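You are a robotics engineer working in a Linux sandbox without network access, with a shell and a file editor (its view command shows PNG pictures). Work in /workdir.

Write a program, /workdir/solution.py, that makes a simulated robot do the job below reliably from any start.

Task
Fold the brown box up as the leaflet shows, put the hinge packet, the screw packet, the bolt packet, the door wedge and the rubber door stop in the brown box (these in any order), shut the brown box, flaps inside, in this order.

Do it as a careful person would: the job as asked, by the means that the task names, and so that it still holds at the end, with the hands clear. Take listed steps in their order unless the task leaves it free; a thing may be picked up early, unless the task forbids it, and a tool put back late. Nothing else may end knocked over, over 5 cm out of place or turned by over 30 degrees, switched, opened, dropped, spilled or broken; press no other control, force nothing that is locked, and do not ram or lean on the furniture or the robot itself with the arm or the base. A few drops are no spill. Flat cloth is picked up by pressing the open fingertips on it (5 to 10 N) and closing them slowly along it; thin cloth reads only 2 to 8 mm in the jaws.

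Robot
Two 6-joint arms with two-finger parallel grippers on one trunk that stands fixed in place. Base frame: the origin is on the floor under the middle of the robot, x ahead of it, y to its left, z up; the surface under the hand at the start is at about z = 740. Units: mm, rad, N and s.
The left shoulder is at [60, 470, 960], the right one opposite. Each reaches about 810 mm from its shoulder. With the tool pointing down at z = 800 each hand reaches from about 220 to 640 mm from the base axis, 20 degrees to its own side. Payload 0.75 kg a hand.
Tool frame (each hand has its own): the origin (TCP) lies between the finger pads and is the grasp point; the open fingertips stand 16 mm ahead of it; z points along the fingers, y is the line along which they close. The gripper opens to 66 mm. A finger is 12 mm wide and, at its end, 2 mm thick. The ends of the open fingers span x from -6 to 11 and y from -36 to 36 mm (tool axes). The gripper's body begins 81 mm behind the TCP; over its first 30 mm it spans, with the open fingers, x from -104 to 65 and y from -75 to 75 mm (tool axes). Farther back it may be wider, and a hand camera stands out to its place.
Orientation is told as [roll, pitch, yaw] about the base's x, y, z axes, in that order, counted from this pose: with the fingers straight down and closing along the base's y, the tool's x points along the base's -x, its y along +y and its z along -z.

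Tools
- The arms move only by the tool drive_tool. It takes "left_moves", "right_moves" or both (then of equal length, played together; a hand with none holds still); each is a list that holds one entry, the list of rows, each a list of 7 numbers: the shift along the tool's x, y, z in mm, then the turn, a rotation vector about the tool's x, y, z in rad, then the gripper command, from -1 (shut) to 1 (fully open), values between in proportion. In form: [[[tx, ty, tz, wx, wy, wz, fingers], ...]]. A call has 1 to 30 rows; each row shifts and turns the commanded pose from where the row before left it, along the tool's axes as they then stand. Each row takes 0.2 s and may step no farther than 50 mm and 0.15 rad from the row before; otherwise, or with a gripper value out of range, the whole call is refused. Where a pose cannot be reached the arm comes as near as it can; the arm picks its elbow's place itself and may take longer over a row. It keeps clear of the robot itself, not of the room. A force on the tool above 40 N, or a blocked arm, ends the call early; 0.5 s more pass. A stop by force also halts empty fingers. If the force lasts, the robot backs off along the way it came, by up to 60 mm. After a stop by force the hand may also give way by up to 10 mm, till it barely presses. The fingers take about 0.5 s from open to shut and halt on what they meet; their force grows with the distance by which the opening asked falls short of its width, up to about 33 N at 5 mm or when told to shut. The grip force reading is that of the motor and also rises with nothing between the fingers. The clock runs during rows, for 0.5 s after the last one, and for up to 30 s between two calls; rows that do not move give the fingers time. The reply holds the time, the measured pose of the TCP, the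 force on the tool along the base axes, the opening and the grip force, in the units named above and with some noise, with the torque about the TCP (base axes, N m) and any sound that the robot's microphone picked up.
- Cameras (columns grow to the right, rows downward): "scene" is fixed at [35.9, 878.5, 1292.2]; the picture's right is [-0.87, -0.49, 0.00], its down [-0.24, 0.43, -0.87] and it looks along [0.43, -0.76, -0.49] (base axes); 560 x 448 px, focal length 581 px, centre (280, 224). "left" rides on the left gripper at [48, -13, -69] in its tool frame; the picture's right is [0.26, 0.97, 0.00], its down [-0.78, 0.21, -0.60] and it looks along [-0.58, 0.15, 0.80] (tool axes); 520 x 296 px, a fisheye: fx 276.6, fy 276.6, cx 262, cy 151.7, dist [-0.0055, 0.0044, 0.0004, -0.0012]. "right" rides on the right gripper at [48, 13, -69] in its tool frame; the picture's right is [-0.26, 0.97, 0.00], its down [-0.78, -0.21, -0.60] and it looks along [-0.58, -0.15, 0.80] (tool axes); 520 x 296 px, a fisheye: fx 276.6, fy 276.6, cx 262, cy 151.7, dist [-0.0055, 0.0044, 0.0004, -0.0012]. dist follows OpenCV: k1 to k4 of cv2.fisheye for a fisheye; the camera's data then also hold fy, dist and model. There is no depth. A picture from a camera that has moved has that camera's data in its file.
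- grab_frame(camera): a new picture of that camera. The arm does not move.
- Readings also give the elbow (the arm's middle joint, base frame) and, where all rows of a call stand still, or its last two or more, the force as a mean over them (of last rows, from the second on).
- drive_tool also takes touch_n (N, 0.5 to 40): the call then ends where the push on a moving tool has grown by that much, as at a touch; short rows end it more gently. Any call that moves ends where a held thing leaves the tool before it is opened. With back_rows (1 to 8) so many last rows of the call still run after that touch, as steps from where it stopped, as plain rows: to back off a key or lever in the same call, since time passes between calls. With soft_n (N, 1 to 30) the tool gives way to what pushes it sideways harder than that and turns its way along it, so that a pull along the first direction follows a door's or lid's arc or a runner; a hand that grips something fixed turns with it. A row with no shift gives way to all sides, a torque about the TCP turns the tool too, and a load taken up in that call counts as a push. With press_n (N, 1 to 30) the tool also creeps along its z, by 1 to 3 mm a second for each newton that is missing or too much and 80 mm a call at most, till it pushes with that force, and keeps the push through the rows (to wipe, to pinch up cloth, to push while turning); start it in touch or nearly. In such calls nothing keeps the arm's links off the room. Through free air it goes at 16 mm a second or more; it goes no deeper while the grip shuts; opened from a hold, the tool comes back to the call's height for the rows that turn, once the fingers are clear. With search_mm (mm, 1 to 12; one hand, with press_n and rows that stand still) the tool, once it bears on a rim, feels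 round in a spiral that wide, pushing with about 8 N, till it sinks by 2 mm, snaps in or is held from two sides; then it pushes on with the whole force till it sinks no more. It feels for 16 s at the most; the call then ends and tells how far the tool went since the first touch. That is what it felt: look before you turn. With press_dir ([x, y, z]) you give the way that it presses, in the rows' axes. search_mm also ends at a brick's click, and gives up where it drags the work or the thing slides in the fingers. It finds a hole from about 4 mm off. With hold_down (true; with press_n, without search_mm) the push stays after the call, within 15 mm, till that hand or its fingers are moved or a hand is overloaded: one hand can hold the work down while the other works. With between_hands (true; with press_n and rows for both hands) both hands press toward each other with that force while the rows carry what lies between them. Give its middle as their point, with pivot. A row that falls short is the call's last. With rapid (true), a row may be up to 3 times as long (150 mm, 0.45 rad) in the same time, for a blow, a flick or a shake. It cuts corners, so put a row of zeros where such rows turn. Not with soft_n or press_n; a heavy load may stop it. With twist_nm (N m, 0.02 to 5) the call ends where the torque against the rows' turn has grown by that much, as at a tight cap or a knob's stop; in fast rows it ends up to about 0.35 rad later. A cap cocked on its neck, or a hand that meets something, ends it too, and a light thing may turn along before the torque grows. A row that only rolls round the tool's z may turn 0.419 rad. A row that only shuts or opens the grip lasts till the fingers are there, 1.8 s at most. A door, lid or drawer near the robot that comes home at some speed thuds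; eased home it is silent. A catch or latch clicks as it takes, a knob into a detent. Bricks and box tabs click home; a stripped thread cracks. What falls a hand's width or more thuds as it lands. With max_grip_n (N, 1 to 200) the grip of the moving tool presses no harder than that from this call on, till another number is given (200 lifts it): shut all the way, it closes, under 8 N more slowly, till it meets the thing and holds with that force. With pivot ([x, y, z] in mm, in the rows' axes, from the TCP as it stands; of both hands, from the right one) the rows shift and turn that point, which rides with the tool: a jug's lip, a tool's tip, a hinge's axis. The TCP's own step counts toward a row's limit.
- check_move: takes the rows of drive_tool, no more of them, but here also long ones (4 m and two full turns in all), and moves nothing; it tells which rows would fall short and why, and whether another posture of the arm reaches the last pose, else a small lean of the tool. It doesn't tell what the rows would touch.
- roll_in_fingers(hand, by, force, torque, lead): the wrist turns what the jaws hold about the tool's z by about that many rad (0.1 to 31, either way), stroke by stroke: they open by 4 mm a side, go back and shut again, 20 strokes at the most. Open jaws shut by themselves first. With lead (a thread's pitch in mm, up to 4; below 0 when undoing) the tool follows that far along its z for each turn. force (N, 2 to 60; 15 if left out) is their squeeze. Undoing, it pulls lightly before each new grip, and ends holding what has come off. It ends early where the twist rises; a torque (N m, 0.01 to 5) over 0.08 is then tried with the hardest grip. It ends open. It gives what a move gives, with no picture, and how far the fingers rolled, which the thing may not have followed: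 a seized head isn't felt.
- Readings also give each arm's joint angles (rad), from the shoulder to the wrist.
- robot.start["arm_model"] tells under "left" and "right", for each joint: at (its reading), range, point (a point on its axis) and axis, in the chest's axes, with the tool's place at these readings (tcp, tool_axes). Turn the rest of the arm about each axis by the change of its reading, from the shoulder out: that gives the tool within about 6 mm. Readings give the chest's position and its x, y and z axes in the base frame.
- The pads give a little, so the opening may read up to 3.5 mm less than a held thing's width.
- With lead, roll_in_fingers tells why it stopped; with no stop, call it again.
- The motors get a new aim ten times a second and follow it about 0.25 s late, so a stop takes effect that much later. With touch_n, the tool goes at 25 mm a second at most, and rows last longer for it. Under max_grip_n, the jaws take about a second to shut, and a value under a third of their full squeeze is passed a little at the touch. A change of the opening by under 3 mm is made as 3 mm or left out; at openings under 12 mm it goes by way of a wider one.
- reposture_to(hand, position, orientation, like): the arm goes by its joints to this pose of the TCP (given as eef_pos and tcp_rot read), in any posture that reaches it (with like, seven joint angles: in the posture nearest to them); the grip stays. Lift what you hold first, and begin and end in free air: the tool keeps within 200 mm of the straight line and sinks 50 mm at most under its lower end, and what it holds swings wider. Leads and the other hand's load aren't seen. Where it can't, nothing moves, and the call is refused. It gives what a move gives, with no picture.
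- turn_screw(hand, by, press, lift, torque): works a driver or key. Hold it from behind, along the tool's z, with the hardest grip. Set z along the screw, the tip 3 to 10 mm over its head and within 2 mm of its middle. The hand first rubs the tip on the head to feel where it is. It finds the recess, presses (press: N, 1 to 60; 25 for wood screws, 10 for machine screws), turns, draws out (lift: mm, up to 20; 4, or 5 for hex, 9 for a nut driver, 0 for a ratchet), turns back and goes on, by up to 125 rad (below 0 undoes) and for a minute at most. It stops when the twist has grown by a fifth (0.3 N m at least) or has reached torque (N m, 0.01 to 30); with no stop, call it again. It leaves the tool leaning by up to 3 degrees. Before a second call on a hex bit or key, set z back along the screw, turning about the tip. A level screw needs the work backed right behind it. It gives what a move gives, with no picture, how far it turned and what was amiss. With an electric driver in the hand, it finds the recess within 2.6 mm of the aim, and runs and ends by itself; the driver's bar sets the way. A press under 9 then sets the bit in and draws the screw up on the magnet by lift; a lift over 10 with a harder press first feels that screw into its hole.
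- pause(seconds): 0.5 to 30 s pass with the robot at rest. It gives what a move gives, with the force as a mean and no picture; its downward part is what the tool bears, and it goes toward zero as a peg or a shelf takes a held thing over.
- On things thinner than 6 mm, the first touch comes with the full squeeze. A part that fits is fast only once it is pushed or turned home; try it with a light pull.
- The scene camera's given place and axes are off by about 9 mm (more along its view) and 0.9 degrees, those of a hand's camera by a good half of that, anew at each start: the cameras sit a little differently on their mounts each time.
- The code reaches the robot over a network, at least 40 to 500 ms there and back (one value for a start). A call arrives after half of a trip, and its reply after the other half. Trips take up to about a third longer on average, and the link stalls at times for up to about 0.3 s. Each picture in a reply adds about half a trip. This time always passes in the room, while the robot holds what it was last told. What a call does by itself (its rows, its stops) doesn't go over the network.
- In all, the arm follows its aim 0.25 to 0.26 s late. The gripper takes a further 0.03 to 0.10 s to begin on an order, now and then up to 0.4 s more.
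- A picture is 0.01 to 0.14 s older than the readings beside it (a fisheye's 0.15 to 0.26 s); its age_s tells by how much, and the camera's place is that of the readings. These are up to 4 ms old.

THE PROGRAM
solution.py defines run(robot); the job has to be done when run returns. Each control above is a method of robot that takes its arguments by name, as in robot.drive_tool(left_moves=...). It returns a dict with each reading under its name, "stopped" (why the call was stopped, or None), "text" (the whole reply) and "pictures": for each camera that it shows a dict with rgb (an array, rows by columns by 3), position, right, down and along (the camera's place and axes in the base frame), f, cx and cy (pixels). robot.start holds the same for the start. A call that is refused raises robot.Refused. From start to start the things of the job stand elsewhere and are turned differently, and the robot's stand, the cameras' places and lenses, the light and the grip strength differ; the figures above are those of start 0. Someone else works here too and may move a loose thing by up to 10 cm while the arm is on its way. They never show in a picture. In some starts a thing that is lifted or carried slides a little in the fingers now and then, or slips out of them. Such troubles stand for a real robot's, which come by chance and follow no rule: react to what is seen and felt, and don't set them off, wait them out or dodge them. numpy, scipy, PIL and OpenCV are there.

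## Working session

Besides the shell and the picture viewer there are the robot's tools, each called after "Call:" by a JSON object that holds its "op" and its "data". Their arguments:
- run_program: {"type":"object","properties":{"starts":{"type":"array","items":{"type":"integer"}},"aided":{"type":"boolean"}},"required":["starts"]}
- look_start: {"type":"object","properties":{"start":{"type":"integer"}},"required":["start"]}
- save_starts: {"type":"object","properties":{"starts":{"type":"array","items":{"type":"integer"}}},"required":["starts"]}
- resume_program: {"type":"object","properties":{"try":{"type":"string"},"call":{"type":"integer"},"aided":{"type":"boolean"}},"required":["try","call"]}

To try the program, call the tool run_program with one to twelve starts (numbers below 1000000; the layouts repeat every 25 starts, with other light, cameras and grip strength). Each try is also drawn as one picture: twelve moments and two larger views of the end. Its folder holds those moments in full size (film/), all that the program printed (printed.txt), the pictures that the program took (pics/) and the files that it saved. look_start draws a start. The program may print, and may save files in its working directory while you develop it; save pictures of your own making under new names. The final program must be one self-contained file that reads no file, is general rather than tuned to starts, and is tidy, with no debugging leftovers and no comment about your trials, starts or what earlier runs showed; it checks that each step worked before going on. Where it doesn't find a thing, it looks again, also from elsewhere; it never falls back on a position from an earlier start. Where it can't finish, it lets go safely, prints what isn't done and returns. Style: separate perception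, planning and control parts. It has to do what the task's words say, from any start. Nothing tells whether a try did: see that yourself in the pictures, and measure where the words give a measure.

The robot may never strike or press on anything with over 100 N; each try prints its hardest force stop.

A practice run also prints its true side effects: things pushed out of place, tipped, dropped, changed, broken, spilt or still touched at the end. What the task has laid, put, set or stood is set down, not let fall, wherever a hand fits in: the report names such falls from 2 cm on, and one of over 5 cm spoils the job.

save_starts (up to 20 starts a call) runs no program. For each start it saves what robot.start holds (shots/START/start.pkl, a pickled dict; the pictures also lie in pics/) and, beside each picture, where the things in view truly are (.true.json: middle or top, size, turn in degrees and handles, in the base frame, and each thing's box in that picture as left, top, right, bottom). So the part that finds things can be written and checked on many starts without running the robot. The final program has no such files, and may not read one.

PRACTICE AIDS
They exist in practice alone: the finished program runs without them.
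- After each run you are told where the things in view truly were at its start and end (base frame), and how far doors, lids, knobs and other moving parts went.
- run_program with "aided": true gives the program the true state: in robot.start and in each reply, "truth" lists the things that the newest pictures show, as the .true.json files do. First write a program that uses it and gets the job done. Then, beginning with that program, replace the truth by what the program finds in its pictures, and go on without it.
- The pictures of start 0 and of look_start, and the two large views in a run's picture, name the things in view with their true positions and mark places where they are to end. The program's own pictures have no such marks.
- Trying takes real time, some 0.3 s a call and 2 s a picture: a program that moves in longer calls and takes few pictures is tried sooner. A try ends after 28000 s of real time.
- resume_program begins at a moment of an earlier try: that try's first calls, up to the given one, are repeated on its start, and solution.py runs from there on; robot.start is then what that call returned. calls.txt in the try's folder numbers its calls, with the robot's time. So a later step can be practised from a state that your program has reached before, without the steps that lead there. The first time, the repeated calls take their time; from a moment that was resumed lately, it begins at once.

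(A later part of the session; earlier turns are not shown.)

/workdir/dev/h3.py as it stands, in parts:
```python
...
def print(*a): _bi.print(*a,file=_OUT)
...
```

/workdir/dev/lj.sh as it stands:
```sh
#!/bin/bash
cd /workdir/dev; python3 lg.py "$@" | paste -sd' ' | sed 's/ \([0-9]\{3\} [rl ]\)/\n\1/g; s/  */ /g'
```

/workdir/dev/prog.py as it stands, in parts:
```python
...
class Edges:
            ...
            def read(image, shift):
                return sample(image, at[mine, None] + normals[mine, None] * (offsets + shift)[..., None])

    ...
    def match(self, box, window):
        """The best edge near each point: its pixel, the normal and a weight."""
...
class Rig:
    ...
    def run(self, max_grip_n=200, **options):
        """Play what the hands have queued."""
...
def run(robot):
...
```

```bash
cd /workdir; cat > dev/crimps.py <<'E'
import sys,glob,re,subprocess
for r in sorted(glob.glob('/workdir/runs/07[78]_*')):
    L=open(r+'/out.txt').read().split('\n'); i=[k for k,l in enumerate(L) if l.startswith('== 5')]
    if not i: continue
    S=[]
    for l in L[i[0]+1:]:
        if l.startswith('=='): break
        S.append(l)
    looks=[l for l in S if re.match(r'\d+ [lr] ',l)]
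    k=[j for j,l in enumerate(looks) if '*fw' not in l]
    if not k: continue
    a=int(looks[k[0]].split()[0]); b=int(looks[k[0]+1].split()[0]); h=looks[k[0]].split()[1]
    print('#####',r[-11:],looks[k[0]-1][4:],'|',looks[k[0]+1][4:],'|',len(looks))
    o=subprocess.run(['/workdir/dev/lj.sh',r.split('/')[-1],str(a),str(b),h+'w'],capture_output=True,text=True).stdout.split('\n')
    print(o[0][:50]); print('\n'.join(o[-7:-4]))
E
python3 dev/crimps.py 2>&1 | cut -c1-230
```

```text
##### 077_start31 l 401,52,179 d[-3.  8.] 1 s0.96/150 *fw 4/-0 *wt 28/10 *iw 5/34 | l 403,52,180 d[-4.  9.] 0 s0.98/104 *fw 23/23 *wt 38/? *iw 63/? | 7
293 look [402.3 52.4 737.4] 179 {}
298 l [406 192 742] [406 174 742] z[0 -1] F[-1 8 26] w17.6 g21 -> 399,61,741 y-180 t0 iw67.8 wt21.0 fw-0.2
300 l [407 188 745] [406 184 744] z[-0 21] F[5 -3 4] w4.0 g22 -> 399,61,741 y-180 t0 iw47.6 wt70.2 fw-0.1
302 l [407 182 769] [407 180 769] z[-1 10] F[6 -1 -0] w2.0 g22 -> 399,61,741 y-180 t0 iw31.6 wt43.0 fw26.6
##### 077_start34 l 400,54,180 d[-5. -0.] -1 s0.95/154 *fw -0/-0 *wt 19/20 *iw 5/4 | l 402,57,-180 d[-6.  1.] -0 s1.00/114 *fw 27/26 *wt 42/? *iw 21/? | 7
281 look [401.3 57.6 739.4] 180 {}
286 l [406 188 743] [406 186 744] z[1 -1] F[-1 7 21] w2.5 g23 -> 397,57,741 y179 t0 iw6.9 wt84.3 fw-0.2
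288 l [406 188 746] [406 185 745] z[1 21] F[10 -8 -2] w2.7 g24 -> 397,57,741 y179 t0 iw8.9 wt101.1 fw1.7
290 l [404 180 772] [404 178 772] z[0 10] F[10 -8 -5] w2.3 g23 -> 396,58,741 y180 t0 iw4.1 wt61.7 fw34.8
##### 077_start47 l 399,38,179 d[1. 2.] 1 s0.98/145 *fw -9/-0 *wt 46/39 *iw 16/8 | l 396,64,-180 d[-0.  1.] 1 s0.96/123 fw -8/0 ls 89/86 | 9
340 look [396.3 59.4 740. ] -180 {}
343 l [337 432 966] [338 366 967] z[-1 -1] F[4 -2 0] w65.9 g0 -> 395,63,742 y-179 t0 fw0.1
345 l [337 432 966] [337 366 967] z[-1 -1] F[5 -1 0] w65.9 g0 -> 395,63,742 y-179 t0 fw0.1
347 l [337 432 965] [337 366 967] z[-1 -1] F[4 -1 0] w65.9 g0 -> 395,63,742 y-179 t0 fw0.1
##### 077_start50 l 399,52,180 d[4. 2.] 0 s0.99/176 *fw -0/-0 *wt 19/19 *iw 5/5 | l 402,60,180 d[ 4. -1.] 0 s0.98/82 *fw 49/27 *wt 14/? *iw 3/? | 10
304 look [402.4 56.7 738.9] 180 {}
309 l [406 187 742] [406 185 742] z[0 -1] F[3 4 22] w2.2 g33 -> 406,59,741 y180 t0 iw7.8 wt84.4 fw-0.2
311 l [405 187 745] [405 185 744] z[0 21] F[7 -8 -1] w2.2 g33 -> 406,59,741 y180 t0 iw9.2 wt102.2 fw1.6
313 l [405 179 771] [405 177 770] z[-0 10] F[9 -7 -4] w2.2 g33 -> 406,59,741 y180 t0 iw4.4 wt62.4 fw34.3
##### 077_start51 l 400,49,180 d[-1. -2.] 0 s0.97/166 *fw -0/-0 *wt 19/19 *iw 4/5 | l 400,50,-180 d[-1. -1.] -0 s1.00/128 *fw 28/27 *wt 43/? *iw 21/? | 7
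292 look [400.8 50. 738.1] 180 {}
297 l [409 181 741] [409 179 741] z[1 -1] F[4 4 19] w2.3 g30 -> 400,48,741 y180 t0 iw9.4 wt82.4 fw-0.2
299 l [409 181 745] [409 178 744] z[1 21] F[9 -7 -2] w2.3 g30 -> 400,48,741 y180 t0 iw9.8 wt100.5 fw2.1
301 l [407 173 771] [407 170 771] z[1 9] F[10 -6 -5] w2.2 g30 -> 399,49,741 y-180 t0 iw4.9 wt59.6 fw36.3
##### 077_start55 r 394,-56,0 d[ 3. -6.] -0 s0.99/162 *fw -1/-0 *wt 21/13 *iw 7/13 | r 396,-61,-0 d[ 2. -6.] -1 s0.95/80 *fw 28/28 *wt 43/? *iw 30/? | 7
287 look [397.3 -59.2 738.8] 1 {}
292 r [405 -187 740] [405 -191 740] z[1 1] F[3 -3 15] w3.4 g33 -> 399,-66,741 y0 t0 iw22.6 wt70.0 fw-0.2
294 r [405 -186 744] [405 -189 745] z[1 -21] F[8 6 -2] w2.5 g33 -> 399,-66,741 y0 t0 iw16.6 wt95.9 fw3.4
296 r [402 -177 772] [402 -179 772] z[0 -9] F[8 7 -4] w2.3 g33 -> 398,-67,741 y-1 t0 iw8.5 wt55.2 fw38.6
##### 077_start58 l 396,55,180 d[-1.  5.] 0 s0.98/160 *fw -1/-0 *wt 24/16 *iw 7/15 | l 399,61,-180 d[-2.  5.] 1 s1.00/111 *fw 28/27 *wt 42/? *iw 27/? | 7
309 look [399.9 60.7 738.9] 180 {}
314 l [406 194 742] [406 190 743] z[1 -1] F[2 5 22] w4.1 g33 -> 398,65,741 y-180 t0 iw27.6 wt63.7 fw-0.2
316 l [405 191 746] [405 189 745] z[1 21] F[8 -7 -1] w2.6 g33 -> 398,65,741 y-180 t0 iw20.0 wt94.8 fw1.7
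318 l [403 183 772] [403 181 771] z[1 10] F[8 -8 -4] w2.3 g33 -> 397,66,741 y-179 t0 iw9.6 wt58.6 fw35.0
##### 077_start62 l 397,54,-180 d[ 0. -2.] -0 s0.98/198 *fw -0/-0 *wt 18/20 *iw 5/-0 | l 399,56,-179 d[-0. -1.] -1 s1.00/133 *fw 28/27 *wt 42/? *iw 20/? | 7
295 look [398.6 57.3 739.6] -180 {}
300 l [403 187 743] [403 185 743] z[1 -1] F[3 4 21] w2.1 g33 -> 400,54,741 y180 t0 iw2.3 wt87.6 fw-0.2
302 l [403 186 747] [403 184 746] z[1 21] F[9 -8 -2] w2.1 g33 -> 400,54,741 y180 t0 iw4.6 wt103.5 fw2.6
304 l [401 178 773] [401 176 773] z[1 10] F[8 -7 -5] w2.1 g33 -> 399,55,741 y180 t0 iw0.9 wt62.5 fw36.1
##### 077_start66 l 400,42,-180 d[-5.  2.] -0 s0.95/173 *fw -2/-0 *wt 25/21 *iw 7/6 | l 402,49,-179 d[-7. -2.] -1 s0.97/111 *fw 28/26 *wt 54/? *iw 66/? | 7
281 look [401.9 46.6 739.9] -180 {}
286 l [407 176 744] [407 174 744] z[1 -1] F[3 4 21] w2.4 g33 -> 396,46,741 y180 t0 iw9.1 wt83.1 fw-0.2
288 l [406 175 748] [406 173 747] z[1 21] F[6 -7 -1] w2.4 g33 -> 396,46,741 y180 t0 iw9.2 wt100.5 fw3.3
290 l [404 167 773] [404 165 773] z[1 10] F[8 -9 -6] w2.1 g33 -> 395,47,741 y-180 t0 iw4.9 wt60.1 fw36.1
##### 077_start68 l 402,48,-180 d[-6. -1.] -0 s0.97/166 *fw -1/-0 *wt 26/14 *iw 9/21 | l 403,51,-180 d[-5. -1.] 1 s1.00/125 *fw 26/25 *wt 47/? *iw 27/20 | 10
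321 look [404.7 51. 737.6] -180 {}
326 l [408 186 742] [408 180 742] z[1 -1] F[-1 6 25] w5.3 g33 -> 398,50,741 y-180 t0 iw45.8 wt43.4 fw-0.2
328 l [408 182 745] [408 179 744] z[1 21] F[8 -9 -2] w2.9 g29 -> 398,50,741 y-180 t0 iw26.8 wt91.0 fw0.2
330 l [407 174 772] [408 172 771] z[1 10] F[8 -7 -4] w2.4 g27 -> 398,50,741 y-179 t0 iw14.2 wt56.3 fw33.2
##### 077_start74 l 400,44,-180 d[-4.  4.] 1 s0.98/163 *fw -1/-0 *wt 33/14 *iw 9/28 | l 401,43,-179 d[-5.  4.] -1 s0.99/114 *fw 27/26 *wt 41/? *iw 27/? | 7
305 look [399.4 44. 738.6] -180 {}
312 l [404 181 744] [404 175 744] z[1 0] F[-1 8 25] w6.4 g16 -> 396,47,741 y-180 t0 iw55.6 wt33.0 fw-0.2
314 l [404 176 748] [404 173 747] z[1 22] F[7 -6 -2] w3.1 g32 -> 396,47,741 y-180 t0 iw38.6 wt77.8 fw0.7
316 l [404 167 774] [404 165 774] z[1 10] F[8 -7 -5] w2.2 g33 -> 396,47,741 y-180 t0 iw19.2 wt49.4 fw33.9
##### 078_start52 r 393,-61,-0 d[ 4. -0.] -1 s0.96/177 *fw -1/-0 *wt 19/21 *iw 5/0 | r 393,-66,-1 d[4. 1.] -1 s1.00/97 *fw 28/26 *wt 42/? *iw 19/? | 7
294 look [394.2 -64.1 739.9] 0 {}
297 r [399 -190 744] [399 -193 744] z[1 1] F[3 -3 18] w2.3 g32 
298 r [399 -189 747] [399 -191 748] z[1 -21] F[9 8 -1] w2.3 g32 
299 r [395 -183 773] [395 -185 773] z[0 -10] F[10 8 -5] w2.2 g32 
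##### 078_start53 l 402,33,-179 d[-1.  4.] -0 s0.97/164 *fw 1/-0 *wt 21/17 *iw 5/12 | l 396,59,180 d[-0.  4.] 0 s0.97/127  | 10
282 look [393.3 57.2 738.9] 180 {}
283 l [339 433 968] [339 367 970] z[-1 -1] F[6 -1 1] w65.7 g0 
284 l [337 433 968] [337 367 970] z[-1 -1] F[5 -1 1] w65.7 g0 
285 l [337 433 968] [337 368 969] z[-1 -1] F[3 0 0] w65.7 g0 
##### 078_start54 l 395,38,-180 d[-0.  3.] 1 s0.94/185 *fw -3/-0 *wt 27/21 *iw 9/8 | l 401,65,180 d[-2.  2.] 0 s0.95/123  | 8
297 look [396.6 59.9 738.3] 180 {}
298 l [341 431 968] [341 365 969] z[-0 -1] F[5 -2 0] w66.0 g0 
299 l [339 431 968] [340 365 969] z[-0 -1] F[5 -0 -0] w66.0 g0 
300 l [339 431 968] [340 365 969] z[-0 -1] F[4 -1 -0] w66.0 g0 
##### 078_start57 l 399,50,-179 d[5. 4.] 0 s0.99/168 *fw -0/-0 *wt 21/19 *iw 6/7 | l 401,54,-179 d[4. 3.] -0 s1.00/135 *fw 26/25 *wt 44/? *iw 21/? | 7
296 look [400.5 53.2 738.4] -179 {}
299 l [404 184 743] [404 182 743] z[1 -1] F[1 3 23] w2.2 g33 
300 l [404 183 746] [404 181 746] z[1 21] F[9 -7 -2] w2.2 g33 
301 l [402 176 772] [402 174 771] z[1 10] F[10 -7 -4] w2.2 g33 
##### 078_start60 l 398,49,-180 d[ 1. -0.] -0 s0.94/180 *fw -1/-0 *wt 20/18 *iw 6/3 | l 400,55,-179 d[ 0. -0.] -0 s0.99/99 *fw 28/26 *wt 42/? *iw 19/? | 7
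261 look [401.4 53.3 737.8] -180 {}
265 l [407 184 741] [407 181 741] z[1 -1] F[0 4 18] w3.5 g20 
266 l [406 183 746] [406 180 745] z[1 21] F[11 -9 -1] w2.7 g20 
267 l [404 176 771] [404 173 770] z[0 9] F[9 -8 -5] w2.4 g20 
##### 078_start61 l 402,50,-179 d[-2.  4.] 0 s0.98/162 *fw -2/0 *wt 30/13 *iw 8/24 | l 404,55,-179 d[-2.  2.] 0 s0.99/118 *fw 28/27 *wt 45/? *iw 48/? | 7
269 look [403.1 53.7 739.1] -179 {}
272 l [408 190 744] [408 185 744] z[1 -0] F[-4 10 22] w5.5 g33 
273 l [408 185 746] [408 183 745] z[1 21] F[6 -5 -2] w2.6 g33 
274 l [407 176 775] [407 174 774] z[1 10] F[7 -5 -3] w2.2 g33 
##### 078_start62 l 395,50,180 d[ 1. -2.] -1 s0.98/207 *fw -2/-0 *wt 22/18 *iw 6/6 | l 397,53,-180 d[ 1. -2.] -0 s1.00/133 *fw 27/27 *wt 44/? *iw 20/? | 7
257 look [397.4 53.3 740.9] 179 {}
261 l [403 183 743] [403 181 743] z[1 -0] F[5 2 17] w2.3 g32 
262 l [402 182 748] [402 180 747] z[1 21] F[9 -8 -2] w2.3 g33 
263 l [400 174 774] [400 172 773] z[0 10] F[8 -8 -5] w2.1 g33 
##### 078_start63 l 400,58,180 d[ 0. -6.] -1 s0.95/167 *fw -0/-0 *wt 17/18 *iw 4/3 | l 401,63,-179 d[-1. -6.] -1 s1.00/126 *fw 27/26 *wt 43/? *iw 20/? | 7
251 look [402.3 60.6 737.7] 180 {}
254 l [409 189 741] [409 186 741] z[1 -1] F[1 3 19] w2.4 g33 
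255 l [407 189 746] [407 186 745] z[2 21] F[8 -10 -1] w2.4 g33 
256 l [405 183 770] [405 181 769] z[0 10] F[7 -7 -4] w2.2 g33 
##### 078_start64 l 396,55,-179 d[ 6. -4.] -1 s0.96/172 *fw -4/-0 *wt 32/12 *iw 12/25 | l 398,59,-179 d[ 7. -3.] -1 s1.00/110 *fw 28/27 *wt 43/? *iw 20/? | 29
290 look [398.5 60.6 739.3] -179 {}
295 l [402 195 742] [403 188 742] z[1 -0] F[-0 4 14] w7.1 g10 
296 l [403 191 749] [403 188 748] z[1 22] F[5 -6 -2] w2.9 g33 
297 l [402 182 776] [402 179 775] z[1 10] F[8 -8 -6] w2.2 g33 
##### 078_start65 l 399,51,179 d[ 1. -1.] -0 s1.00/195 *fw -1/-0 *wt 22/20 *iw 6/6 | l 401,54,180 d[-0.  0.] 0 s0.99/128 *fw 27/26 *wt 45/? *iw 21/6 | 7
326 look [402.6 53.4 739.8] 179 {}
330 l [412 185 744] [412 183 744] z[1 -0] F[1 5 23] w2.3 g33 
331 l [411 184 747] [411 181 746] z[1 21] F[8 -8 -2] w2.3 g32 
332 l [410 176 772] [410 174 772] z[1 10] F[8 -7 -3] w2.2 g33 
##### 078_start67 l 398,57,179 d[6. 1.] -0 s0.97/180 *fw -1/-0 *wt 18/16 *iw 6/7 | l 399,60,-180 d[5. 2.] -0 s0.99/126 *fw 27/26 *wt 44/? *iw 20/? | 7
258 look [400.2 60.4 737.8] 179 {}
261 l [407 189 742] [407 186 742] z[1 -1] F[1 3 18] w2.6 g33 
262 l [406 188 746] [406 186 745] z[1 21] F[9 -9 -2] w2.4 g34 
263 l [403 181 771] [403 179 770] z[0 10] F[8 -8 -5] w2.2 g32 
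##### 078_start69 l 403,33,179 d[ 0. -2.] -1 s0.98/185 *fw -1/-0 *wt 22/23 *iw 6/-0 | l 397,60,180 d[ 1. -1.] -1 s0.97/126  | 9
320 look [394.7 56.6 739. ] 180 {}
323 l [338 432 964] [338 366 965] z[-1 -1] F[5 -2 -0] w66.0 g0 
324 l [338 432 964] [338 366 965] z[-1 -1] F[4 -2 0] w66.0 g0 
325 l [338 432 964] [338 366 965] z[-1 -1] F[3 -1 1] w66.0 g0 
```

```bash
cd /workdir; dev/lj.sh 077_start74 318 365 lw | cut -c1-150; echo;  dev/lj.sh 077_start31 304 350 lw | cut -c1-150; echo; dev/lj.sh 078_start61 276 300 lw | cut -c1-150; grep -n '!' runs/078_start61/out.txt runs/077_start74/out.txt runs/077_start31/out.txt | cut -c1-160
```

```text
318 l [401 190 848] [401 146 840] z[1 10] F[-0 0 -3] w44.2 g0 -> 396,47,741 y-180 t0 iw21.9 wt42.2 fw26.4
320 l [402 280 894] [336 279 894] z[1 -27] F[5 -2 -0] w66.0 g0 -> 396,47,741 y-180 t0 fw26.4
322 look [400.7 43.2 739.2] -179 {'front wall': 27, 'wall top': 41, 'inner wall': 27}
323 l [401 176 747] [401 120 781] z[1 -31] F[-4 3 4] w66.0 g0 -> 396,47,741 y-180 t0 wt42.1 iw21.9 fw26.3
325 l [401 174 745] [402 118 779] z[1 -31] F[-4 2 3] w66.0 g0 -> 396,47,741 y-180 t0 wt42.1 fw26.3 iw22.0
327 l [400 128 782] [400 89 835] z[-0 -54] F[0 7 4] w66.0 g0 -> 396,47,741 y-180 t0 iw22.0 wt41.9 fw90.6
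329 l [401 132 775] [402 93 774] z[0 1] F[-6 2 4] w39.8 g2 -> 397,46,741 y-180 t0 wt74.0 iw53.6 fw86.5
331 l [402 127 759] [402 106 759] z[1 1] F[-1 0 2] w20.9 g4 stopped in row 11 (left hand): the held thing left the tool; -> 397,46,741 y-180 t0 iw68.7
333 l [402 127 759] [402 106 759] z[1 1] F[2 -4 3] w20.9 g4 -> 397,46,741 y-180 t0 iw68.6 fw88.7 wt92.1
335 l [403 127 749] [403 102 749] z[1 1] F[-4 5 10] w25.1 g4 -> 397,46,741 y-180 t0 iw66.3 fw88.7 wt93.8
337 l [403 127 748] [403 102 748] z[1 1] F[-3 3 10] w25.1 g4 -> 397,46,741 y-180 t0 iw66.3 fw88.7 wt93.8
339 l [403 127 748] [403 102 748] z[1 1] F[-3 3 9] w25.1 g4 -> 397,46,741 y-180 t0 iw66.3 fw88.7 wt93.8
341 l [403 130 749] [404 101 744] z[1 9] F[-5 5 13] w29.9 g4 -> 397,48,741 y-180 t0 iw64.0 fw89.8 wt92.4
343 l [404 124 745] [404 116 745] z[1 -0] F[5 -6 4] w8.1 g33 -> 398,44,742 y-180 t1 fw90.0 iw110.3 wt69.8
345 l [404 125 745] [404 117 744] z[1 4] F[-4 4 10] w8.4 g32 -> 397,45,741 y-180 t0 fw90.4 iw106.3 wt74.0
347 l [404 126 745] [404 117 744] z[1 4] F[-2 2 9] w8.8 g14 -> 397,45,741 y-180 t0 fw90.0 iw105.9 wt74.4
349 l [404 134 746] [405 115 744] z[1 5] F[-2 3 12] w19.6 g0 -> 398,45,741 y-180 t0 fw89.6 iw101.9 wt77.1
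351 l [404 156 822] [404 91 816] z[1 5] F[-1 -0 -3] w66.0 g0 -> 398,45,741 y-180 t0 wt77.1 iw101.8 fw89.6
353 l [408 169 937] [342 168 937] z[0 1] F[5 -6 -0] w66.0 g0 -> 398,45,741 y-180 t0 wt77.1 iw101.8 fw89.6
355 look [399.9 40.2 737.6] -180 {'front wall': 90, 'wall top': 88, 'inner wall': 93}
356 l [436 120 803] [370 119 803] z[1 0] F[1 0 2] w66.0 g0 -> 398,45,741 y-180 t0 wt77.1 iw101.8 fw89.6
358 l [432 122 798] [366 121 798] z[0 0] F[7 -7 -4] w66.0 g0 -> 398,45,741 y-180 t0 wt77.1 iw101.8 fw89.6
360 l [432 121 803] [366 120 802] z[0 -0] F[0 -0 -4] w66.0 g0 -> 398,45,741 y-180 t0 wt77.1 iw101.8 fw89.6
362 l [432 118 834] [366 118 833] z[0 -0] F[0 1 -3] w66.0 g0 click, click -> 398,45,742 y-180 t0 wt89.4 iw89.8 fw89.4
364 l [404 162 936] [338 162 935] z[0 -1] F[5 -5 -0] w66.0 g0 -> 398,45,742 y-180 t0 wt89.4 fw89.4 iw89.8

304 l [405 197 840] [404 153 833] z[-1 9] F[-0 0 -3] w44.4 g0 -> 399,61,741 y-180 t0 iw33.2 wt37.6 fw22.6
306 l [411 286 889] [345 287 889] z[-0 -27] F[6 -2 -1] w66.0 g0 -> 399,61,741 y-180 t0 fw22.6
308 look [402.7 52.4 739.2] 180 {'front wall': 23, 'wall top': 38, 'inner wall': 63}
309 l [404 187 742] [404 130 775] z[-0 -30] F[-4 3 3] w66.0 g0 -> 399,61,741 y-180 t0 wt37.5 iw33.2 fw22.6
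311 l [403 137 781] [402 98 834] z[-0 -54] F[1 5 3] w66.0 g0 -> 399,61,741 y-180 t0 wt37.5 iw33.2 fw90.5
313 l [402 143 773] [402 103 773] z[-1 1] F[-6 4 5] w40.8 g1 -> 400,60,741 y-180 t0 wt65.9 iw63.4 fw86.6
315 l [403 137 759] [403 117 759] z[-0 -0] F[2 -1 6] w20.0 g3 -> 400,60,741 y-180 t0 iw82.9 fw89.4 wt78.6
317 l [402 138 744] [401 113 744] z[-1 0] F[-3 3 4] w24.4 g2 -> 400,60,741 y-180 t0 iw81.5 fw88.3 wt80.0
319 l [402 137 743] [402 113 743] z[-1 0] F[-4 6 5] w24.0 g3 -> 400,60,741 y-180 t0 iw81.4 fw88.3 wt80.0
321 l [402 137 743] [402 113 743] z[-1 0] F[-2 4 5] w24.0 g2 -> 400,60,741 y-180 t0 iw81.4 fw88.3 wt80.0
323 l [402 139 747] [402 112 743] z[-0 8] F[-7 8 15] w28.0 g2 -> 400,61,741 y-180 t0 iw80.4 fw90.2 wt77.1
325 l [404 130 743] [404 122 743] z[-0 -2] F[6 -6 3] w8.4 g22 -> 401,54,743 y180 t1 fw90.0 iw110.3 wt69.8
327 l [403 132 743] [403 124 743] z[-0 3] F[-4 5 9] w8.4 g22 -> 400,56,741 y180 t0 fw90.4 iw109.1 wt71.0
329 l [403 133 743] [403 124 743] z[-0 3] F[-3 1 10] w8.4 g13 -> 400,56,741 y180 t0 fw90.3 iw109.1 wt71.1
331 l [403 140 744] [403 122 743] z[-0 4] F[-0 2 13] w18.8 g0 -> 400,56,741 y180 t0 fw89.8 iw107.6 wt71.1
333 l [403 163 819] [402 97 815] z[-0 4] F[-1 0 -4] w65.6 g0 -> 400,55,742 y180 t0 wt71.1 iw107.6 fw89.8
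335 l [408 173 934] [343 174 934] z[-1 -0] F[6 -7 0] w65.6 g0 -> 400,55,742 y180 t0 wt71.1 iw107.6 fw89.8
337 look [402.1 47.7 738.6] 179 {'front wall': 90, 'wall top': 88, 'inner wall': 93}
338 l [437 124 804] [371 125 803] z[0 -1] F[1 -1 3] w65.6 g0 -> 400,55,742 y180 t0 wt71.1 iw107.6 fw89.8
340 l [435 125 833] [369 126 833] z[-0 0] F[-1 1 -4] w65.6 g0 click, click -> 400,56,741 y180 t0 wt81.0 iw98.0 fw89.5
342 l [409 170 934] [343 172 934] z[-0 -0] F[6 -6 -0] w65.6 g0 -> 400,56,741 y180 t0 wt81.0 fw89.5 iw98.0
344 look [402. 48.4 739. ] 179 {'front wall': 90, 'wall top': 89, 'inner wall': 93}
345 l [342 431 969] [341 365 969] z[-0 0] F[6 -2 1] w65.6 g0 
346 l [341 432 969] [341 366 968] z[-0 0] F[5 -1 1] w65.6 g0 
347 l [341 432 968] [340 366 968] z[-0 0] F[5 -2 0] w65.6 g0 
348 l [341 432 968] [341 366 968] z[-0 0] F[6 -1 2] w65.6 g0 
349 l [340 432 968] [340 366 968] z[-0 0] F[4 -1 1] w65.6 g0 
350 l [340 432 968] [340 366 968] z[-0 0] F[4 -1 1] w65.6 g0 

276 l [408 288 893] [342 288 893] z[0 -27] F[6 -2 -0] w65.9 g0 
277 look [403.9 54.6 740.6] -179 {'front wall': 28, 'wall top': 45, 'inner wall': 48}
278 l [405 183 748] [405 127 783] z[1 -32] F[-3 2 3] w65.9 g0 
279 l [403 183 747] [403 127 782] z[1 -32] F[1 -1 2] w65.9 g0 
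280 l [399 138 783] [399 99 837] z[0 -54] F[0 2 2] w65.9 g1 
281 l [404 143 776] [404 103 776] z[0 1] F[-5 2 3] w40.0 g2 
282 l [404 137 766] [404 117 766] z[1 -0] F[-1 -1 3] w19.2 g10 stopped in row 11 (left hand): the held thing left the tool;
283 l [404 137 766] [404 118 766] z[1 -0] F[-6 4 11] w19.2 g9 
284 l [407 137 753] [408 112 753] z[1 0] F[-5 4 12] w25.2 g6 
285 l [407 137 753] [408 112 753] z[1 0] F[-5 4 10] w25.2 g6 
286 l [407 137 753] [408 112 752] z[1 0] F[-5 5 10] w25.2 g6 
287 l [407 142 748] [408 112 744] z[1 9] F[-6 6 10] w30.3 g10 
288 l [408 135 744] [408 127 745] z[1 -1] F[6 -6 1] w8.1 g30 
289 l [407 137 744] [408 129 744] z[1 4] F[-6 5 8] w8.5 g32 
290 l [408 138 744] [408 129 744] z[1 4] F[-3 3 10] w8.9 g14 
291 l [408 145 746] [408 125 744] z[1 5] F[-1 3 11] w19.2 g0 
292 l [407 167 824] [408 102 819] z[1 4] F[0 0 -3] w65.5 g0 
293 l [413 179 938] [347 178 937] z[1 0] F[5 -6 0] w65.5 g0 
294 look [402.4 51.1 738.3] -180 {'front wall': 90, 'wall top': 88, 'inner wall': 93}
295 l [441 131 805] [375 130 803] z[1 0] F[1 0 4] w65.5 g0 
296 l [436 129 802] [371 129 802] z[1 -0] F[5 -4 -2] w65.5 g0 
297 l [433 129 836] [368 128 835] z[0 -1] F[1 -0 -3] w65.5 g0 click, click 
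298 l [405 174 935] [340 174 934] z[0 -1] F[6 -5 -0] w65.5 g0 
299 look [403.1 51.5 738.6] -180 {'front wall': 90, 'wall top': 89, 'inner wall': 93}
300 l [337 430 966] [337 365 967] z[-0 -1] F[4 -2 0] w65.5 g0 
runs/078_start61/out.txt:23:   ! 160 stopped in row 11 (left hand): the held thing left the tool; the commanded pose is now the measured one None
runs/078_start61/out.txt:44:   ! 282 stopped in row 11 (left hand): the held thing left the tool; the commanded pose is now the measured one None
runs/078_start61/out.txt:46:   ! 297 None click, click
runs/077_start74/out.txt:14:   ! 94 stopped in row 2 (left hand): the force on the tool passed its limit at 40 N (the readings are from after the  None
runs/077_start74/out.txt:45:   ! 331 stopped in row 11 (left hand): the held thing left the tool; the commanded pose is now the measured one None
runs/077_start74/out.txt:47:   ! 362 None click, click
runs/077_start31/out.txt:46:   ! 340 None click, click
```

```bash
cd /workdir; cat src/c_model.py; ls runs/078_start64/film | head -20; ls runs/078_start64/pics | sed -n 100,130p
```

```text
# The box frame has its origin on the table under the middle of the base, y toward the lid, z up.
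CARD = 1.4                      # half the card's thickness; the hinges lie at this height
SIDE_X, END_Y, EAR_Y, WALL = 106.55, 81.55, 78.2, 48.05
WING_X, LID = 102.0, 153.15
Panel = namedtuple('Panel', 'parent hinge outward outline')


def sided(kind, sign):
    return ('right ' if sign > 0 else 'left ') + kind


def _panels():
    """The flat blank: each panel's parent, hinge, direction away from the hinge and convex outline."""
    def band(y0, half0, y1, half1):
        return [(-half0, y0), (half0, y0), (half1, y1), (-half1, y1)]

    panels = {
        'base': (None, (0, 0), (0, 1), band(-END_Y, SIDE_X, END_Y, SIDE_X)),
        'front wall': ('base', (0, -END_Y), (0, -1), band(-END_Y, 108, -129.6, 108)),
        'wall top': ('front wall', (0, -129.6), (0, -1), band(-129.6, 105, -136.3, 105)),
        'inner wall': ('wall top', (0, -136.3), (0, -1), band(-136.3, 104.6, -181, 102)),
        'back wall': ('base', (0, END_Y), (0, 1), band(END_Y, 108, 129.6, 108)),
        'lid': ('back wall', (0, 129.6), (0, 1), band(129.6, WING_X, 282.7, WING_X)),
        'lid flap': ('lid', (0, 282.7), (0, 1), band(282.7, 97, 322, 86)),
    }
    for s in (1, -1):
        side = sided('side', s)
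        for name, parent, hinge, outward, outline in (
                ('side', 'base', (SIDE_X, 0), (1, 0), [(SIDE_X, -EAR_Y), (154.8, -EAR_Y), (154.8, EAR_Y), (SIDE_X, EAR_Y)]),
                ('front ear', side, (132, -EAR_Y), (0, -1),
                 [(110.6, -EAR_Y), (153.3, -EAR_Y), (153.3, -117), (143.8, -137), (110.6, -137)]),
                ('back ear', side, (132, EAR_Y), (0, 1),
                 [(110.6, EAR_Y), (153.3, EAR_Y), (153.3, 112.3), (143.2, 132.4), (110.6, 132.4)]),
                ('lid wing', 'lid', (WING_X, 206), (1, 0),
                 [(WING_X, 135.2), (112, 137.5), (122, 146), (132, 160), (142.3, 179.2), (142.3, 259.8), (WING_X, 275.2)]),
                ('tab', 'inner wall', (60, -181), (0, -1), [(43, -181), (77, -181), (77, -184.2), (43, -184.2)])):
            panels[sided(name, s)] = (parent, (s * hinge[0], hinge[1]), (s * outward[0], outward[1]),
                                      [(s * x, y) for x, y in outline])
    return {name: Panel(parent, vec(*hinge, 0), vec(*outward, 0), np.c_[outline, np.zeros(len(outline))])
            for name, (parent, hinge, outward, outline) in panels.items()}


PANELS = _panels()
NAMES = list(PANELS)


def _outline_edges(panel):
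    """Each edge of a panel as (start, end, outward normal)."""
    for a, b in zip(panel.outline, np.roll(panel.outline, -1, 0)):
        normal = unit(np.cross(b - a, UP))
        yield a, b, normal * np.sign(normal @ (a - panel.outline.mean(0)))


def _panel_planes():
    """Each panel as nine half-spaces n . p <= d; the first two are its faces."""
    planes = []
    for panel in PANELS.values():
        own = [np.r_[UP, CARD], np.r_[-UP, CARD]] + [np.r_[n, n @ a] for a, _, n in _outline_edges(panel)]
        planes.append(own + [own[-1]] * (9 - len(own)))
    return np.array(planes)


def _edge_samples(spacing=5.0):
    """Points along the edges of both faces of every panel: panel index, point, tangent, lies on a crease."""
    samples = []
    for index, panel in enumerate(PANELS.values()):
        for a, b, normal in _outline_edges(panel):
            length = np.linalg.norm(b - a) - 4
            crease = normal @ panel.outward < -0.999 and re.search('side|front wall|back wall|lid', NAMES[index])
            count = int(length / spacing) if length > spacing else 0
            for along in 2 + (np.arange(count) + 0.5) / max(count, 1) * length:
                samples += [(index, a + unit(b - a) * along + UP * z, unit(b - a), bool(crease)) for z in (CARD, -CARD)]
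    return [np.array(column) for column in zip(*samples)]


PLANES = _panel_planes()
EDGE_PANEL, EDGE_POINT, EDGE_TANGENT, EDGE_CREASE = _edge_samples()


def family(names):
    """The named panels and all that hang on them."""
    found = set(names)
    for name, panel in PANELS.items():
        if panel.parent in found:
            found.add(name)
    return found


class Shape:
    """The panels in the box frame for given hinge angles."""

    def __init__(self, angles):
        self.places = {'base': Pose(UP * CARD, np.eye(3))}
        for name, panel in list(PANELS.items())[1:]:
            self.places[name] = self.places[panel.parent]
            if angles.get(name, 0):
                fold = turn(vec(panel.outward[1], -panel.outward[0], 0), angles[name])
                self.places[name] = self.places[name].then(Pose(panel.hinge - fold @ panel.hinge, fold))
        self.origins, self.axes = (np.array(column) for column in zip(*self.places.values()))

    def edge_points(self, chosen):
        panels = EDGE_PANEL[chosen]
        return np.einsum('nij,nj->ni', self.axes[panels], EDGE_POINT[chosen]) + self.origins[panels]

    def edge_tangents(self, chosen):
        return np.einsum('nij,nj->ni', self.axes[EDGE_PANEL[chosen]], EDGE_TANGENT[chosen])

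    def trace(self, eye, points):
        """What the rays from the eye through the points meet first: panel index or -1, distance, normal.

        Cut edges that do not face upward look dark and count as nothing.
        """
        rays = (points - eye) / np.linalg.norm(points - eye, axis=1, keepdims=True)
        normals = np.einsum('kij,kpj->kpi', self.axes, PLANES[..., :3])
        room = PLANES[..., 3] + np.einsum('kpi,ki->kp', normals, self.origins - eye)
        rate = (rays @ normals.reshape(-1, 3).T).reshape(len(rays), *room.shape)
        reach = room / np.where(np.abs(rate) < 1e-9, 1e-9, rate)
        entries = np.where(rate < 0, reach, -np.inf)
        face, entry = entries.argmax(2), entries.max(2)
        normal = normals[np.arange(len(NAMES)), face]
        met = (entry > 0) & (entry < np.where(rate >= 0, reach, np.inf).min(2)) & ((face < 2) | (normal[..., 2] > 0.3))
        entry = np.where(met, entry, np.inf)
        ray, first = np.arange(len(rays)), entry.argmin(1)
        return np.where(met.any(1), first, -1), entry[ray, first], normal[ray, first]


Box = namedtuple('Box', 'pose angles')


# A stance is one way for a fitting to lie: its corners, long along x, and where along x it is best held.
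Stance = namedtuple('Stance', 'corners hold')


def _block(length, width, height):
    return Stance(np.array([(x * length / 2, y * width / 2, z * height)
                            for x in (-1, 1) for y in (-1, 1) for z in (0, 1)]), 0.0)


def _packet(length, width, height):
    return [_block(length, width, height), _block(length, height, width)]


def _wedge():
    profile = [(-42, 0), (42, 0), (42, 2.5), (-28, 20), (-42, 20)]
    return [Stance(np.array([(x, y, z) for x, z in profile for y in (-15, 15)], float), -14.0)] + [
        Stance(np.array([(x, way * (y - 10), z) for x, y in profile for z in (0, 30)], float), -33.0) for way in (1, -1)]


def _puck():
    rings = np.array([(r * cos(a), r * sin(a), z) for a in range(0, 360, 15) for r, z in ((19, 0), (19, 16), (16.5, 20))])
    return [Stance(rings, 0.0), Stance(rings[:, [0, 2, 1]] + (0, -10, 19), 0.0)]


STANCES = {'hinge packet': _packet(84, 44, 19), 'screw packet': _packet(56, 40, 20), 'bolt packet': _packet(80, 32, 19),
           'door wedge': _wedge(), 'rubber door stop': _puck()}
PACKETS = [name for name in STANCES if 'packet' in name]


class Fitting(namedtuple('Fitting', 'name stance pose')):
    """One of the things to be packed, as it lies."""

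    @property
    def corners(self):
        return self.pose.outward(self.stance.corners)

    @property
    def size(self):
        return np.ptp(self.stance.corners, axis=0)

    @property
    def is_round(self):
        return abs(self.size[0] - self.size[1]) < 1
00_0s.png
01_59s.png
02_122s.png
03_183s.png
04_260s.png
05_412s.png
06_571s.png
07_893s.png
08_1052s.png
09_1231s.png
10_1518s.png
11_1661s.png
299_left.png
312_left.json
312_left.png
322_left.json
322_left.png
331_left.json
331_left.png
337_left.json
337_left.png
347_left.json
347_left.png
368_left.json
368_left.png
376_left.json
376_left.png
394_left.json
394_left.png
400_left.json
400_left.png
417_left.json
417_left.png
422_left.json
422_left.png
439_left.json
439_left.png
445_left.json
445_left.png
462_left.json
462_left.png
467_left.json
467_left.png
```

```bash
cd /workdir; cat dev/lk.py; sed -n 1,262p src/d_vision.py
```

```text
# lk.py run:call ... : redo logged looks and draw them
from dbg import *
def load(run):
    r=sorted(glob.glob('/workdir/runs/'+run+'*'))[0]; return pickle.load(open(r+'/log.pkl','rb'))[0]
def viewof(d):
    A=Arm(d['arm']); A.errors=d['errors']; A.mount=Pose(*d['mount']); v=View(d['pic'],A,d.get('w',66)); v.clear=d['clear']*1.0 if 'clear' in d else v.clear; return v
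def truth(d): return {t['name'][10:]:t['now'] for t in d['truth'] if 'now' in t}
if __name__=='__main__':
    ims=[]
    for a in sys.argv[1:]:
        run,n=a.split(':'); d=[d for k,m,d in load(run) if k=='l' and m==int(n)][0]; v=viewof(d)
        f=locate_box(v,Box(Pose(*d['box'][0]),d['box'][1]),d['doubts'],d['shift']); T=truth(d)
        ims.append(draw(v,f.box,a+' '+' '.join('%.0f/%.0f'%(f.box.angles[h],T.get(h,-99)) for o in d['doubts'] for h in o[0]),1.2))
    show(ims,2)

# ======================================================================================
# Perception
# ======================================================================================

def stated_camera(picture):
    u, _, v = np.linalg.svd(np.column_stack([picture[axis] for axis in ('right', 'down', 'along')]))
    return Pose(vec(*picture['position']), u @ v)


def sample(image, pixels):
    return map_coordinates(image, [pixels[..., 1], pixels[..., 0]], order=1, mode='nearest')


def ramp(value, low, high):
    return np.clip((value - low) / (high - low), 0, 1)


class View:
    """One picture of a hand camera and where it was taken from."""

    def __init__(self, picture, arm, opening=OPEN):
        self.arm, self.lens, self.opening = arm, picture, opening
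        self.joints = arm.inverse(stated_camera(picture).then(arm.mount.inverse()))
        self.camera = arm.true_camera(self.joints)
        self.clear = self._beside_fingers(picture['rgb'].shape[:2], opening)
        rgb = picture['rgb'].astype(np.float32)
        red, blue = rgb[..., 0], rgb[..., 2]
        overexposed = ramp(red - max(240, np.percentile(red, 98)), -11, -3)
        red += overexposed * np.maximum(0, np.minimum(1.4 * blue - red, 1.2 * (red - blue)))
        self.rgb = cv2.GaussianBlur(rgb, (0, 0), 0.7)
        self.grey = self.rgb.mean(2)
        warmth = self.rgb[..., 0] - self.rgb[..., 2]
        level = np.median(self.grey[warmth >= np.percentile(warmth, 92)])
        self.brightness = self.grey / level
        self.warmth = warmth / level
        self.chroma = warmth / (self.grey + 0.35 * level)
        self.light = np.log(self.brightness + 0.05)

    def tool_pixels(self, points):
        return self.project(self.arm.mount.nudged(self.arm.errors[10:]).inward(points))

    def _beside_fingers(self, shape, opening):
        """1 where the picture is not hidden by the hand's own fingers, else 0."""
        back = np.linspace(0, 78, 7)[:, None]
        outline = np.vstack([(vec(8.2, 0, 16) + back * vec(0.255, 0.3, -1))[::-1],
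                             vec(-2, 0, 16) + back * vec(-0.18, 0, -1), vec(0, 30, -75)]) + Y * opening / 2
        hidden = np.zeros(shape, np.uint8)
        for sign in (1, -1):
            cv2.fillPoly(hidden, [np.int32(self.tool_pixels(outline * [1, sign, 1]))], 1)
        return np.pad(1.0 - cv2.dilate(hidden, np.ones((13, 13)))[4:-4, 4:-4], 4)

    def hide(self, tool, opening):
        """Leave out what lies behind the other hand, whose tool has this pose."""
        def layer(z, x0, x1, y):
            return [(x, side, z) for x in np.linspace(x0, x1, 4) for side in (y, -y)]

        fingers = layer(16, -8, 13, opening / 2 + 4) + layer(-81, -22, 32, opening / 2 + 34)
        for part in (fingers, layer(-60, -125, 105, 60) + layer(-81, -30, 30, 85) + layer(-230, -60, 60, 50)):
            points = self.camera.inward(tool.outward(part))
            points = points[points[:, 2] > 0]
            if len(points) > 2:
                cv2.fillConvexPoly(self.clear, cv2.convexHull(np.int32(self.project(points))), 0)

    def project(self, points):
        """Pixels of points given in the camera's frame."""
        radius = np.hypot(points[..., 0], points[..., 1]) + 1e-9
        angle = np.arctan2(radius, points[..., 2])
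        bent = angle * np.polyval([*self.lens['dist'][::-1], 1], angle ** 2)
        return points[..., :2] * (self.lens['f'] * bent / radius)[..., None] + (self.lens['cx'], self.lens['cy'])

    def pixels(self, points):
        return self.project(self.camera.inward(points))

    def on_plane(self, pixels, height):
        """Where the rays of these pixels meet a level plane."""
        flat = (np.asarray(pixels, float) - (self.lens['cx'], self.lens['cy'])) / self.lens['f']
        bent = np.linalg.norm(flat, axis=-1, keepdims=True) + 1e-9
        angle = bent / np.polyval([*self.lens['dist'][::-1], 1], bent ** 2)
        rays = np.concatenate([flat / bent * np.sin(angle), np.cos(angle)], -1) @ self.camera.axes.T
        return self.camera.origin + rays * (height - self.camera.origin[2]) / np.minimum(rays[..., 2:], -1e-3)


class Edges:
    """The edges of the box that a view should show: outlines, edges between two faces, and creases."""

    OUTLINE, BETWEEN, CREASE = range(3)

    def __init__(self, view, box, panels=NAMES, in_picture=True):
        self.view, shape = view, Shape(box.angles)
        eye = box.pose.inward(view.camera.origin)
        chosen = np.flatnonzero(np.isin(EDGE_PANEL, [NAMES.index(name) for name in panels]))
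        if in_picture:
            chosen = chosen[sample(view.clear, view.pixels(box.pose.outward(shape.edge_points(chosen)))) > 0.5]
        points, own = shape.edge_points(chosen), EDGE_PANEL[chosen]
        depth = np.linalg.norm(points - eye, axis=1)
        across = np.cross(shape.edge_tangents(chosen), points - eye)
        across *= (depth / view.lens['f'] / (np.linalg.norm(across, axis=1) + 1e-9))[:, None]
        far_a, near_a, near_b, far_b = (shape.trace(eye, points + across * px) for px in (-3, -0.4, 0.4, 3))
        seen = (np.minimum(near_a[1], near_b[1]) > depth - 3) & ((near_a[0] == own) | (near_b[0] == own))
        card = np.array([hit[0] >= 0 for hit in (far_a, near_a, near_b, far_b)])
        outline = (card[0] == card[1]) & (card[2] == card[3]) & (card[1] != card[2])

        def unlike(a, b):
            with np.errstate(invalid='ignore'):
                return (np.sum(a[2] * b[2], 1) < 0.9) | ((a[0] != b[0]) & (np.abs(a[1] - b[1]) > 8))

        between = card.all(0) & unlike(near_a, near_b) & unlike(far_a, far_b)
        crease = card.all(0) & EDGE_CREASE[chosen] & ~unlike(far_a, far_b) & (far_a[2][:, 2] > 0.95) \
            & (EDGE_POINT[chosen, 2] > 0)
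        keep = seen & (outline | between | crease)
        self.chosen = chosen[keep]
        self.kind = np.select([outline, between], [self.OUTLINE, self.BETWEEN], self.CREASE)[keep]
        self.points = points[keep]
        self.across = (across * np.where(card[1], 1, -1)[:, None])[keep]        # one pixel long, off the card
        self.scale = view.lens['f'] / depth[keep]                               # pixels per mm

    def in_picture(self, box):
        """Pixels of the edge points and the unit normals there."""
        points = Shape(box.angles).edge_points(self.chosen)
        at, beside, ahead = (self.view.pixels(box.pose.outward(points + shift)) for shift in
                             (0, self.across, Shape(box.angles).edge_tangents(self.chosen)))
        normals = (ahead - at)[:, ::-1] * (1, -1)
        normals *= (np.sign(np.sum(normals * (beside - at), 1)) / (np.linalg.norm(normals, axis=1) + 1e-9))[:, None]
        return at, normals

    def strength(self, at, normals, offsets):
        """How much each place along each normal looks like its kind of edge; 1 is a clear edge."""
        view, result = self.view, np.zeros((len(at), len(offsets)))
        for kind in np.unique(self.kind):
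            mine = self.kind == kind

            def read(image, shift):
                return sample(image, at[mine, None] + normals[mine, None] * (offsets + shift)[..., None])

            if kind == self.OUTLINE:
                by_colour = (read(view.warmth, -1) - read(view.warmth, 1)) / 0.12 \
                    * ramp(read(view.chroma, -2) - read(view.chroma, 2), 0.04, 0.12)
                by_glare = (read(view.light, -1) - read(view.light, 1)) / 0.3 \
                    * ramp(read(view.rgb[..., 1], -2), 205, 225) * ramp(read(view.chroma, -2), 0.08, 0.12)
                value = np.maximum(by_colour, by_glare) * ramp(read(view.brightness, 3), 0.2, 0.3)
            elif kind == self.BETWEEN:
                value = np.abs(read(view.light, -1) - read(view.light, 1)) / 0.12 \
                    * ramp(np.minimum(read(view.chroma, -2.5), read(view.chroma, 2.5)), 0.12, 0.2)
            else:
                mm = self.scale[mine, None]
                value = (np.minimum(read(view.light, -4 * mm), read(view.light, 4 * mm))
                         - (read(view.light, -mm) + read(view.light, mm)) / 2) / 0.04
            result[mine] = value * (read(view.clear, 0) > 0.5)
        return result

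    def match(self, box, window):
        """The best edge near each point: its pixel, the normal and a weight."""
        at, normals = self.in_picture(box)
        offsets = np.linspace(-window, window, 2 * int(min(window * 4, 24)) + 1)
        strength = self.strength(at, normals, offsets)
        best = (np.maximum(strength, 0) * (1 - 0.3 * (offsets / window) ** 2)).argmax(1)
        weight = ramp(strength[np.arange(len(at)), best], 0.3, 0.9) * (np.abs(offsets[best]) < window)
        weight *= vec(1, 0.5, 0.4 * (window < 5))[self.kind]
        return at + normals * offsets[best, None], normals, weight

    def unhidden(self, box):
        """Which points have nothing dark, such as the other hand, before or behind them."""
        at, normals = self.in_picture(box)
        return np.minimum(*(sample(self.view.brightness, at + normals * px) for px in (-3, 3))) > 0.27

    def support(self, box, window=1.5):
        """For each point, how clearly the picture has an edge there (0 to 1)."""
        at, normals = self.in_picture(box)
        return ramp(self.strength(at, normals, np.linspace(-window, window, 5)).max(1), 0.3, 0.9)


Fit = namedtuple('Fit', 'box covariance support count')


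def refine(view, box, hinges=(), spread=(20, 20, 2, 0.005, 0.005, 0.1), windows=(8, 5, 3, 2), panels=NAMES):
    """Fit the box's pose and some hinge angles to the edges near the given guess.

    `spread` is how far the pose may be off (shifts and turns in the box's own axes), `hinges` how far their angles.
    """
    hinges = dict(hinges)
    spread = np.r_[spread, list(hinges.values())]
    x = np.zeros(len(spread))

    def moved(x):
        return Box(box.pose.nudged(x[:6]), {**box.angles, **{h: box.angles.get(h, 0) + d for h, d in zip(hinges, x[6:])}})

    information = np.diag(spread ** -2.0)
    for window in windows:
        edges = Edges(view, moved(x), panels)
        if len(edges.chosen) < 12:
            return Fit(box, np.diag(spread ** 2), 0.0, 0)
        found, normals, weight = edges.match(moved(x), window)

        def misses(x):
            trial = moved(x)
            return np.sum((view.pixels(trial.pose.outward(Shape(trial.angles).edge_points(edges.chosen))) - found) * normals, 1)

        miss = misses(x)
        steps = np.r_[[0.05] * 3, [2e-4] * 3, [0.05] * len(hinges)]
        slope = np.column_stack([(misses(x + step) - miss) / step.sum() for step in np.diag(steps)])
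        change = np.zeros(len(x))
        for tolerance in np.geomspace(window, max(0.5, window / 6), 6):
            trust = weight / (1 + ((miss + slope @ change) / tolerance) ** 2) / max(1.0, window / 3) ** 2
            information = slope.T @ (slope * trust[:, None]) + np.diag(spread ** -2.0)
            change = -np.linalg.solve(information, slope.T @ (trust * miss) + x / spread ** 2)
        x += change
    support = edges.support(moved(x))[(edges.kind == Edges.OUTLINE) & edges.unhidden(moved(x))]
    return Fit(moved(x), np.linalg.inv(information), support.sum() / max(1, len(support)), support.sum())


def search(view, box, shift, yaws, step, panels=NAMES, best=1):
    """Guesses from sliding and turning the box over the table till its outline lies on the card's."""
    edges = Edges(view, box, panels, in_picture=shift < 30)
    outline = np.flatnonzero(edges.kind == Edges.OUTLINE)
    outline = outline[::max(1, len(outline) // 110)]
    margin = (edges.across * edges.scale[:, None])[outline] * step * 0.7
    probes = np.stack([edges.points[outline] - margin, edges.points[outline] + margin])
    grid = np.arange(-(shift // step), shift // step + 1) * step
    shifts = np.array([(x, y, 0) for x in grid for y in grid])
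    guesses = []
    for yaw in yaws:
        axes = turn(UP, yaw) @ box.pose.axes
        pixels = view.pixels((probes @ axes.T + box.pose.origin)[None] + shifts[:, None, None])
        column, row = np.moveaxis(np.clip(pixels.round().astype(int), 0, np.array(view.grey.shape[::-1]) - 1), -1, 0)
        chroma, clear = view.chroma[row, column], view.clear[row, column].min(1)
        scores = np.sum((ramp(chroma[:, 0] - chroma[:, 1], 0.03, 0.12) - 0.35) * clear, 1)
        guesses.append((scores.max(), Box(Pose(box.pose.origin + shifts[scores.argmax()], axes), box.angles)))
    return [guess for _, guess in sorted(guesses, key=lambda pair: -pair[0])[:best]]


def find_flat_blank(view):
    """The flat blank anywhere before the robot, seen from an arm that is not calibrated yet."""
    middle = vec(0, 70, 0)
    fits = []
    for heading in range(0, 360, 20):
        axes = turn(UP, heading)
        start = Box(Pose(vec(410, 0, TABLE) - axes @ middle, axes), {})
        for guess in search(view, start, 220, (-7, 0, 7), 14):
            fits.append(refine(view, guess, spread=(30, 30, 15, 0.06, 0.06, 0.2), windows=(24, 16, 10)))
    fits = sorted(fits, key=lambda fit: -fit.count)[:4]
    fits = [refine(view, fit.box, spread=(30, 30, 15, 0.06, 0.06, 0.2), windows=(10, 6, 4, 2)) for fit in fits]
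    return max(fits, key=lambda fit: fit.count * fit.support)


def likeliest(view, box, options):
    """The box with those hinge angles, out of some options, for which the picture shows most of the panels' edges."""
    def score(angles):
        trial = Box(box.pose, {**box.angles, **angles})
        edges = Edges(view, trial, family(angles))
        if not len(edges.chosen):
            return 0
        worth = vec(1, 0.6, 0)[edges.kind] * edges.unhidden(trial)
        surprise = max(min(40, abs(angle - box.angles.get(hinge, 0))) for hinge, angle in angles.items())
        return np.sum((edges.support(trial) - 0.45) * worth) - (surprise / 25) ** 2

    return Box(box.pose, {**box.angles, **max(options, key=score)})


def between(hinge, low, high):
    return [{hinge: angle} for angle in np.arange(low, high + 1, 2.5)]
```

```bash
cd /workdir/dev; python3 lk.py 078_start60:510 078_start60:518 078_start60:525 078_start60:536 2>&1 | tail -8
```

```text
(no output)
```

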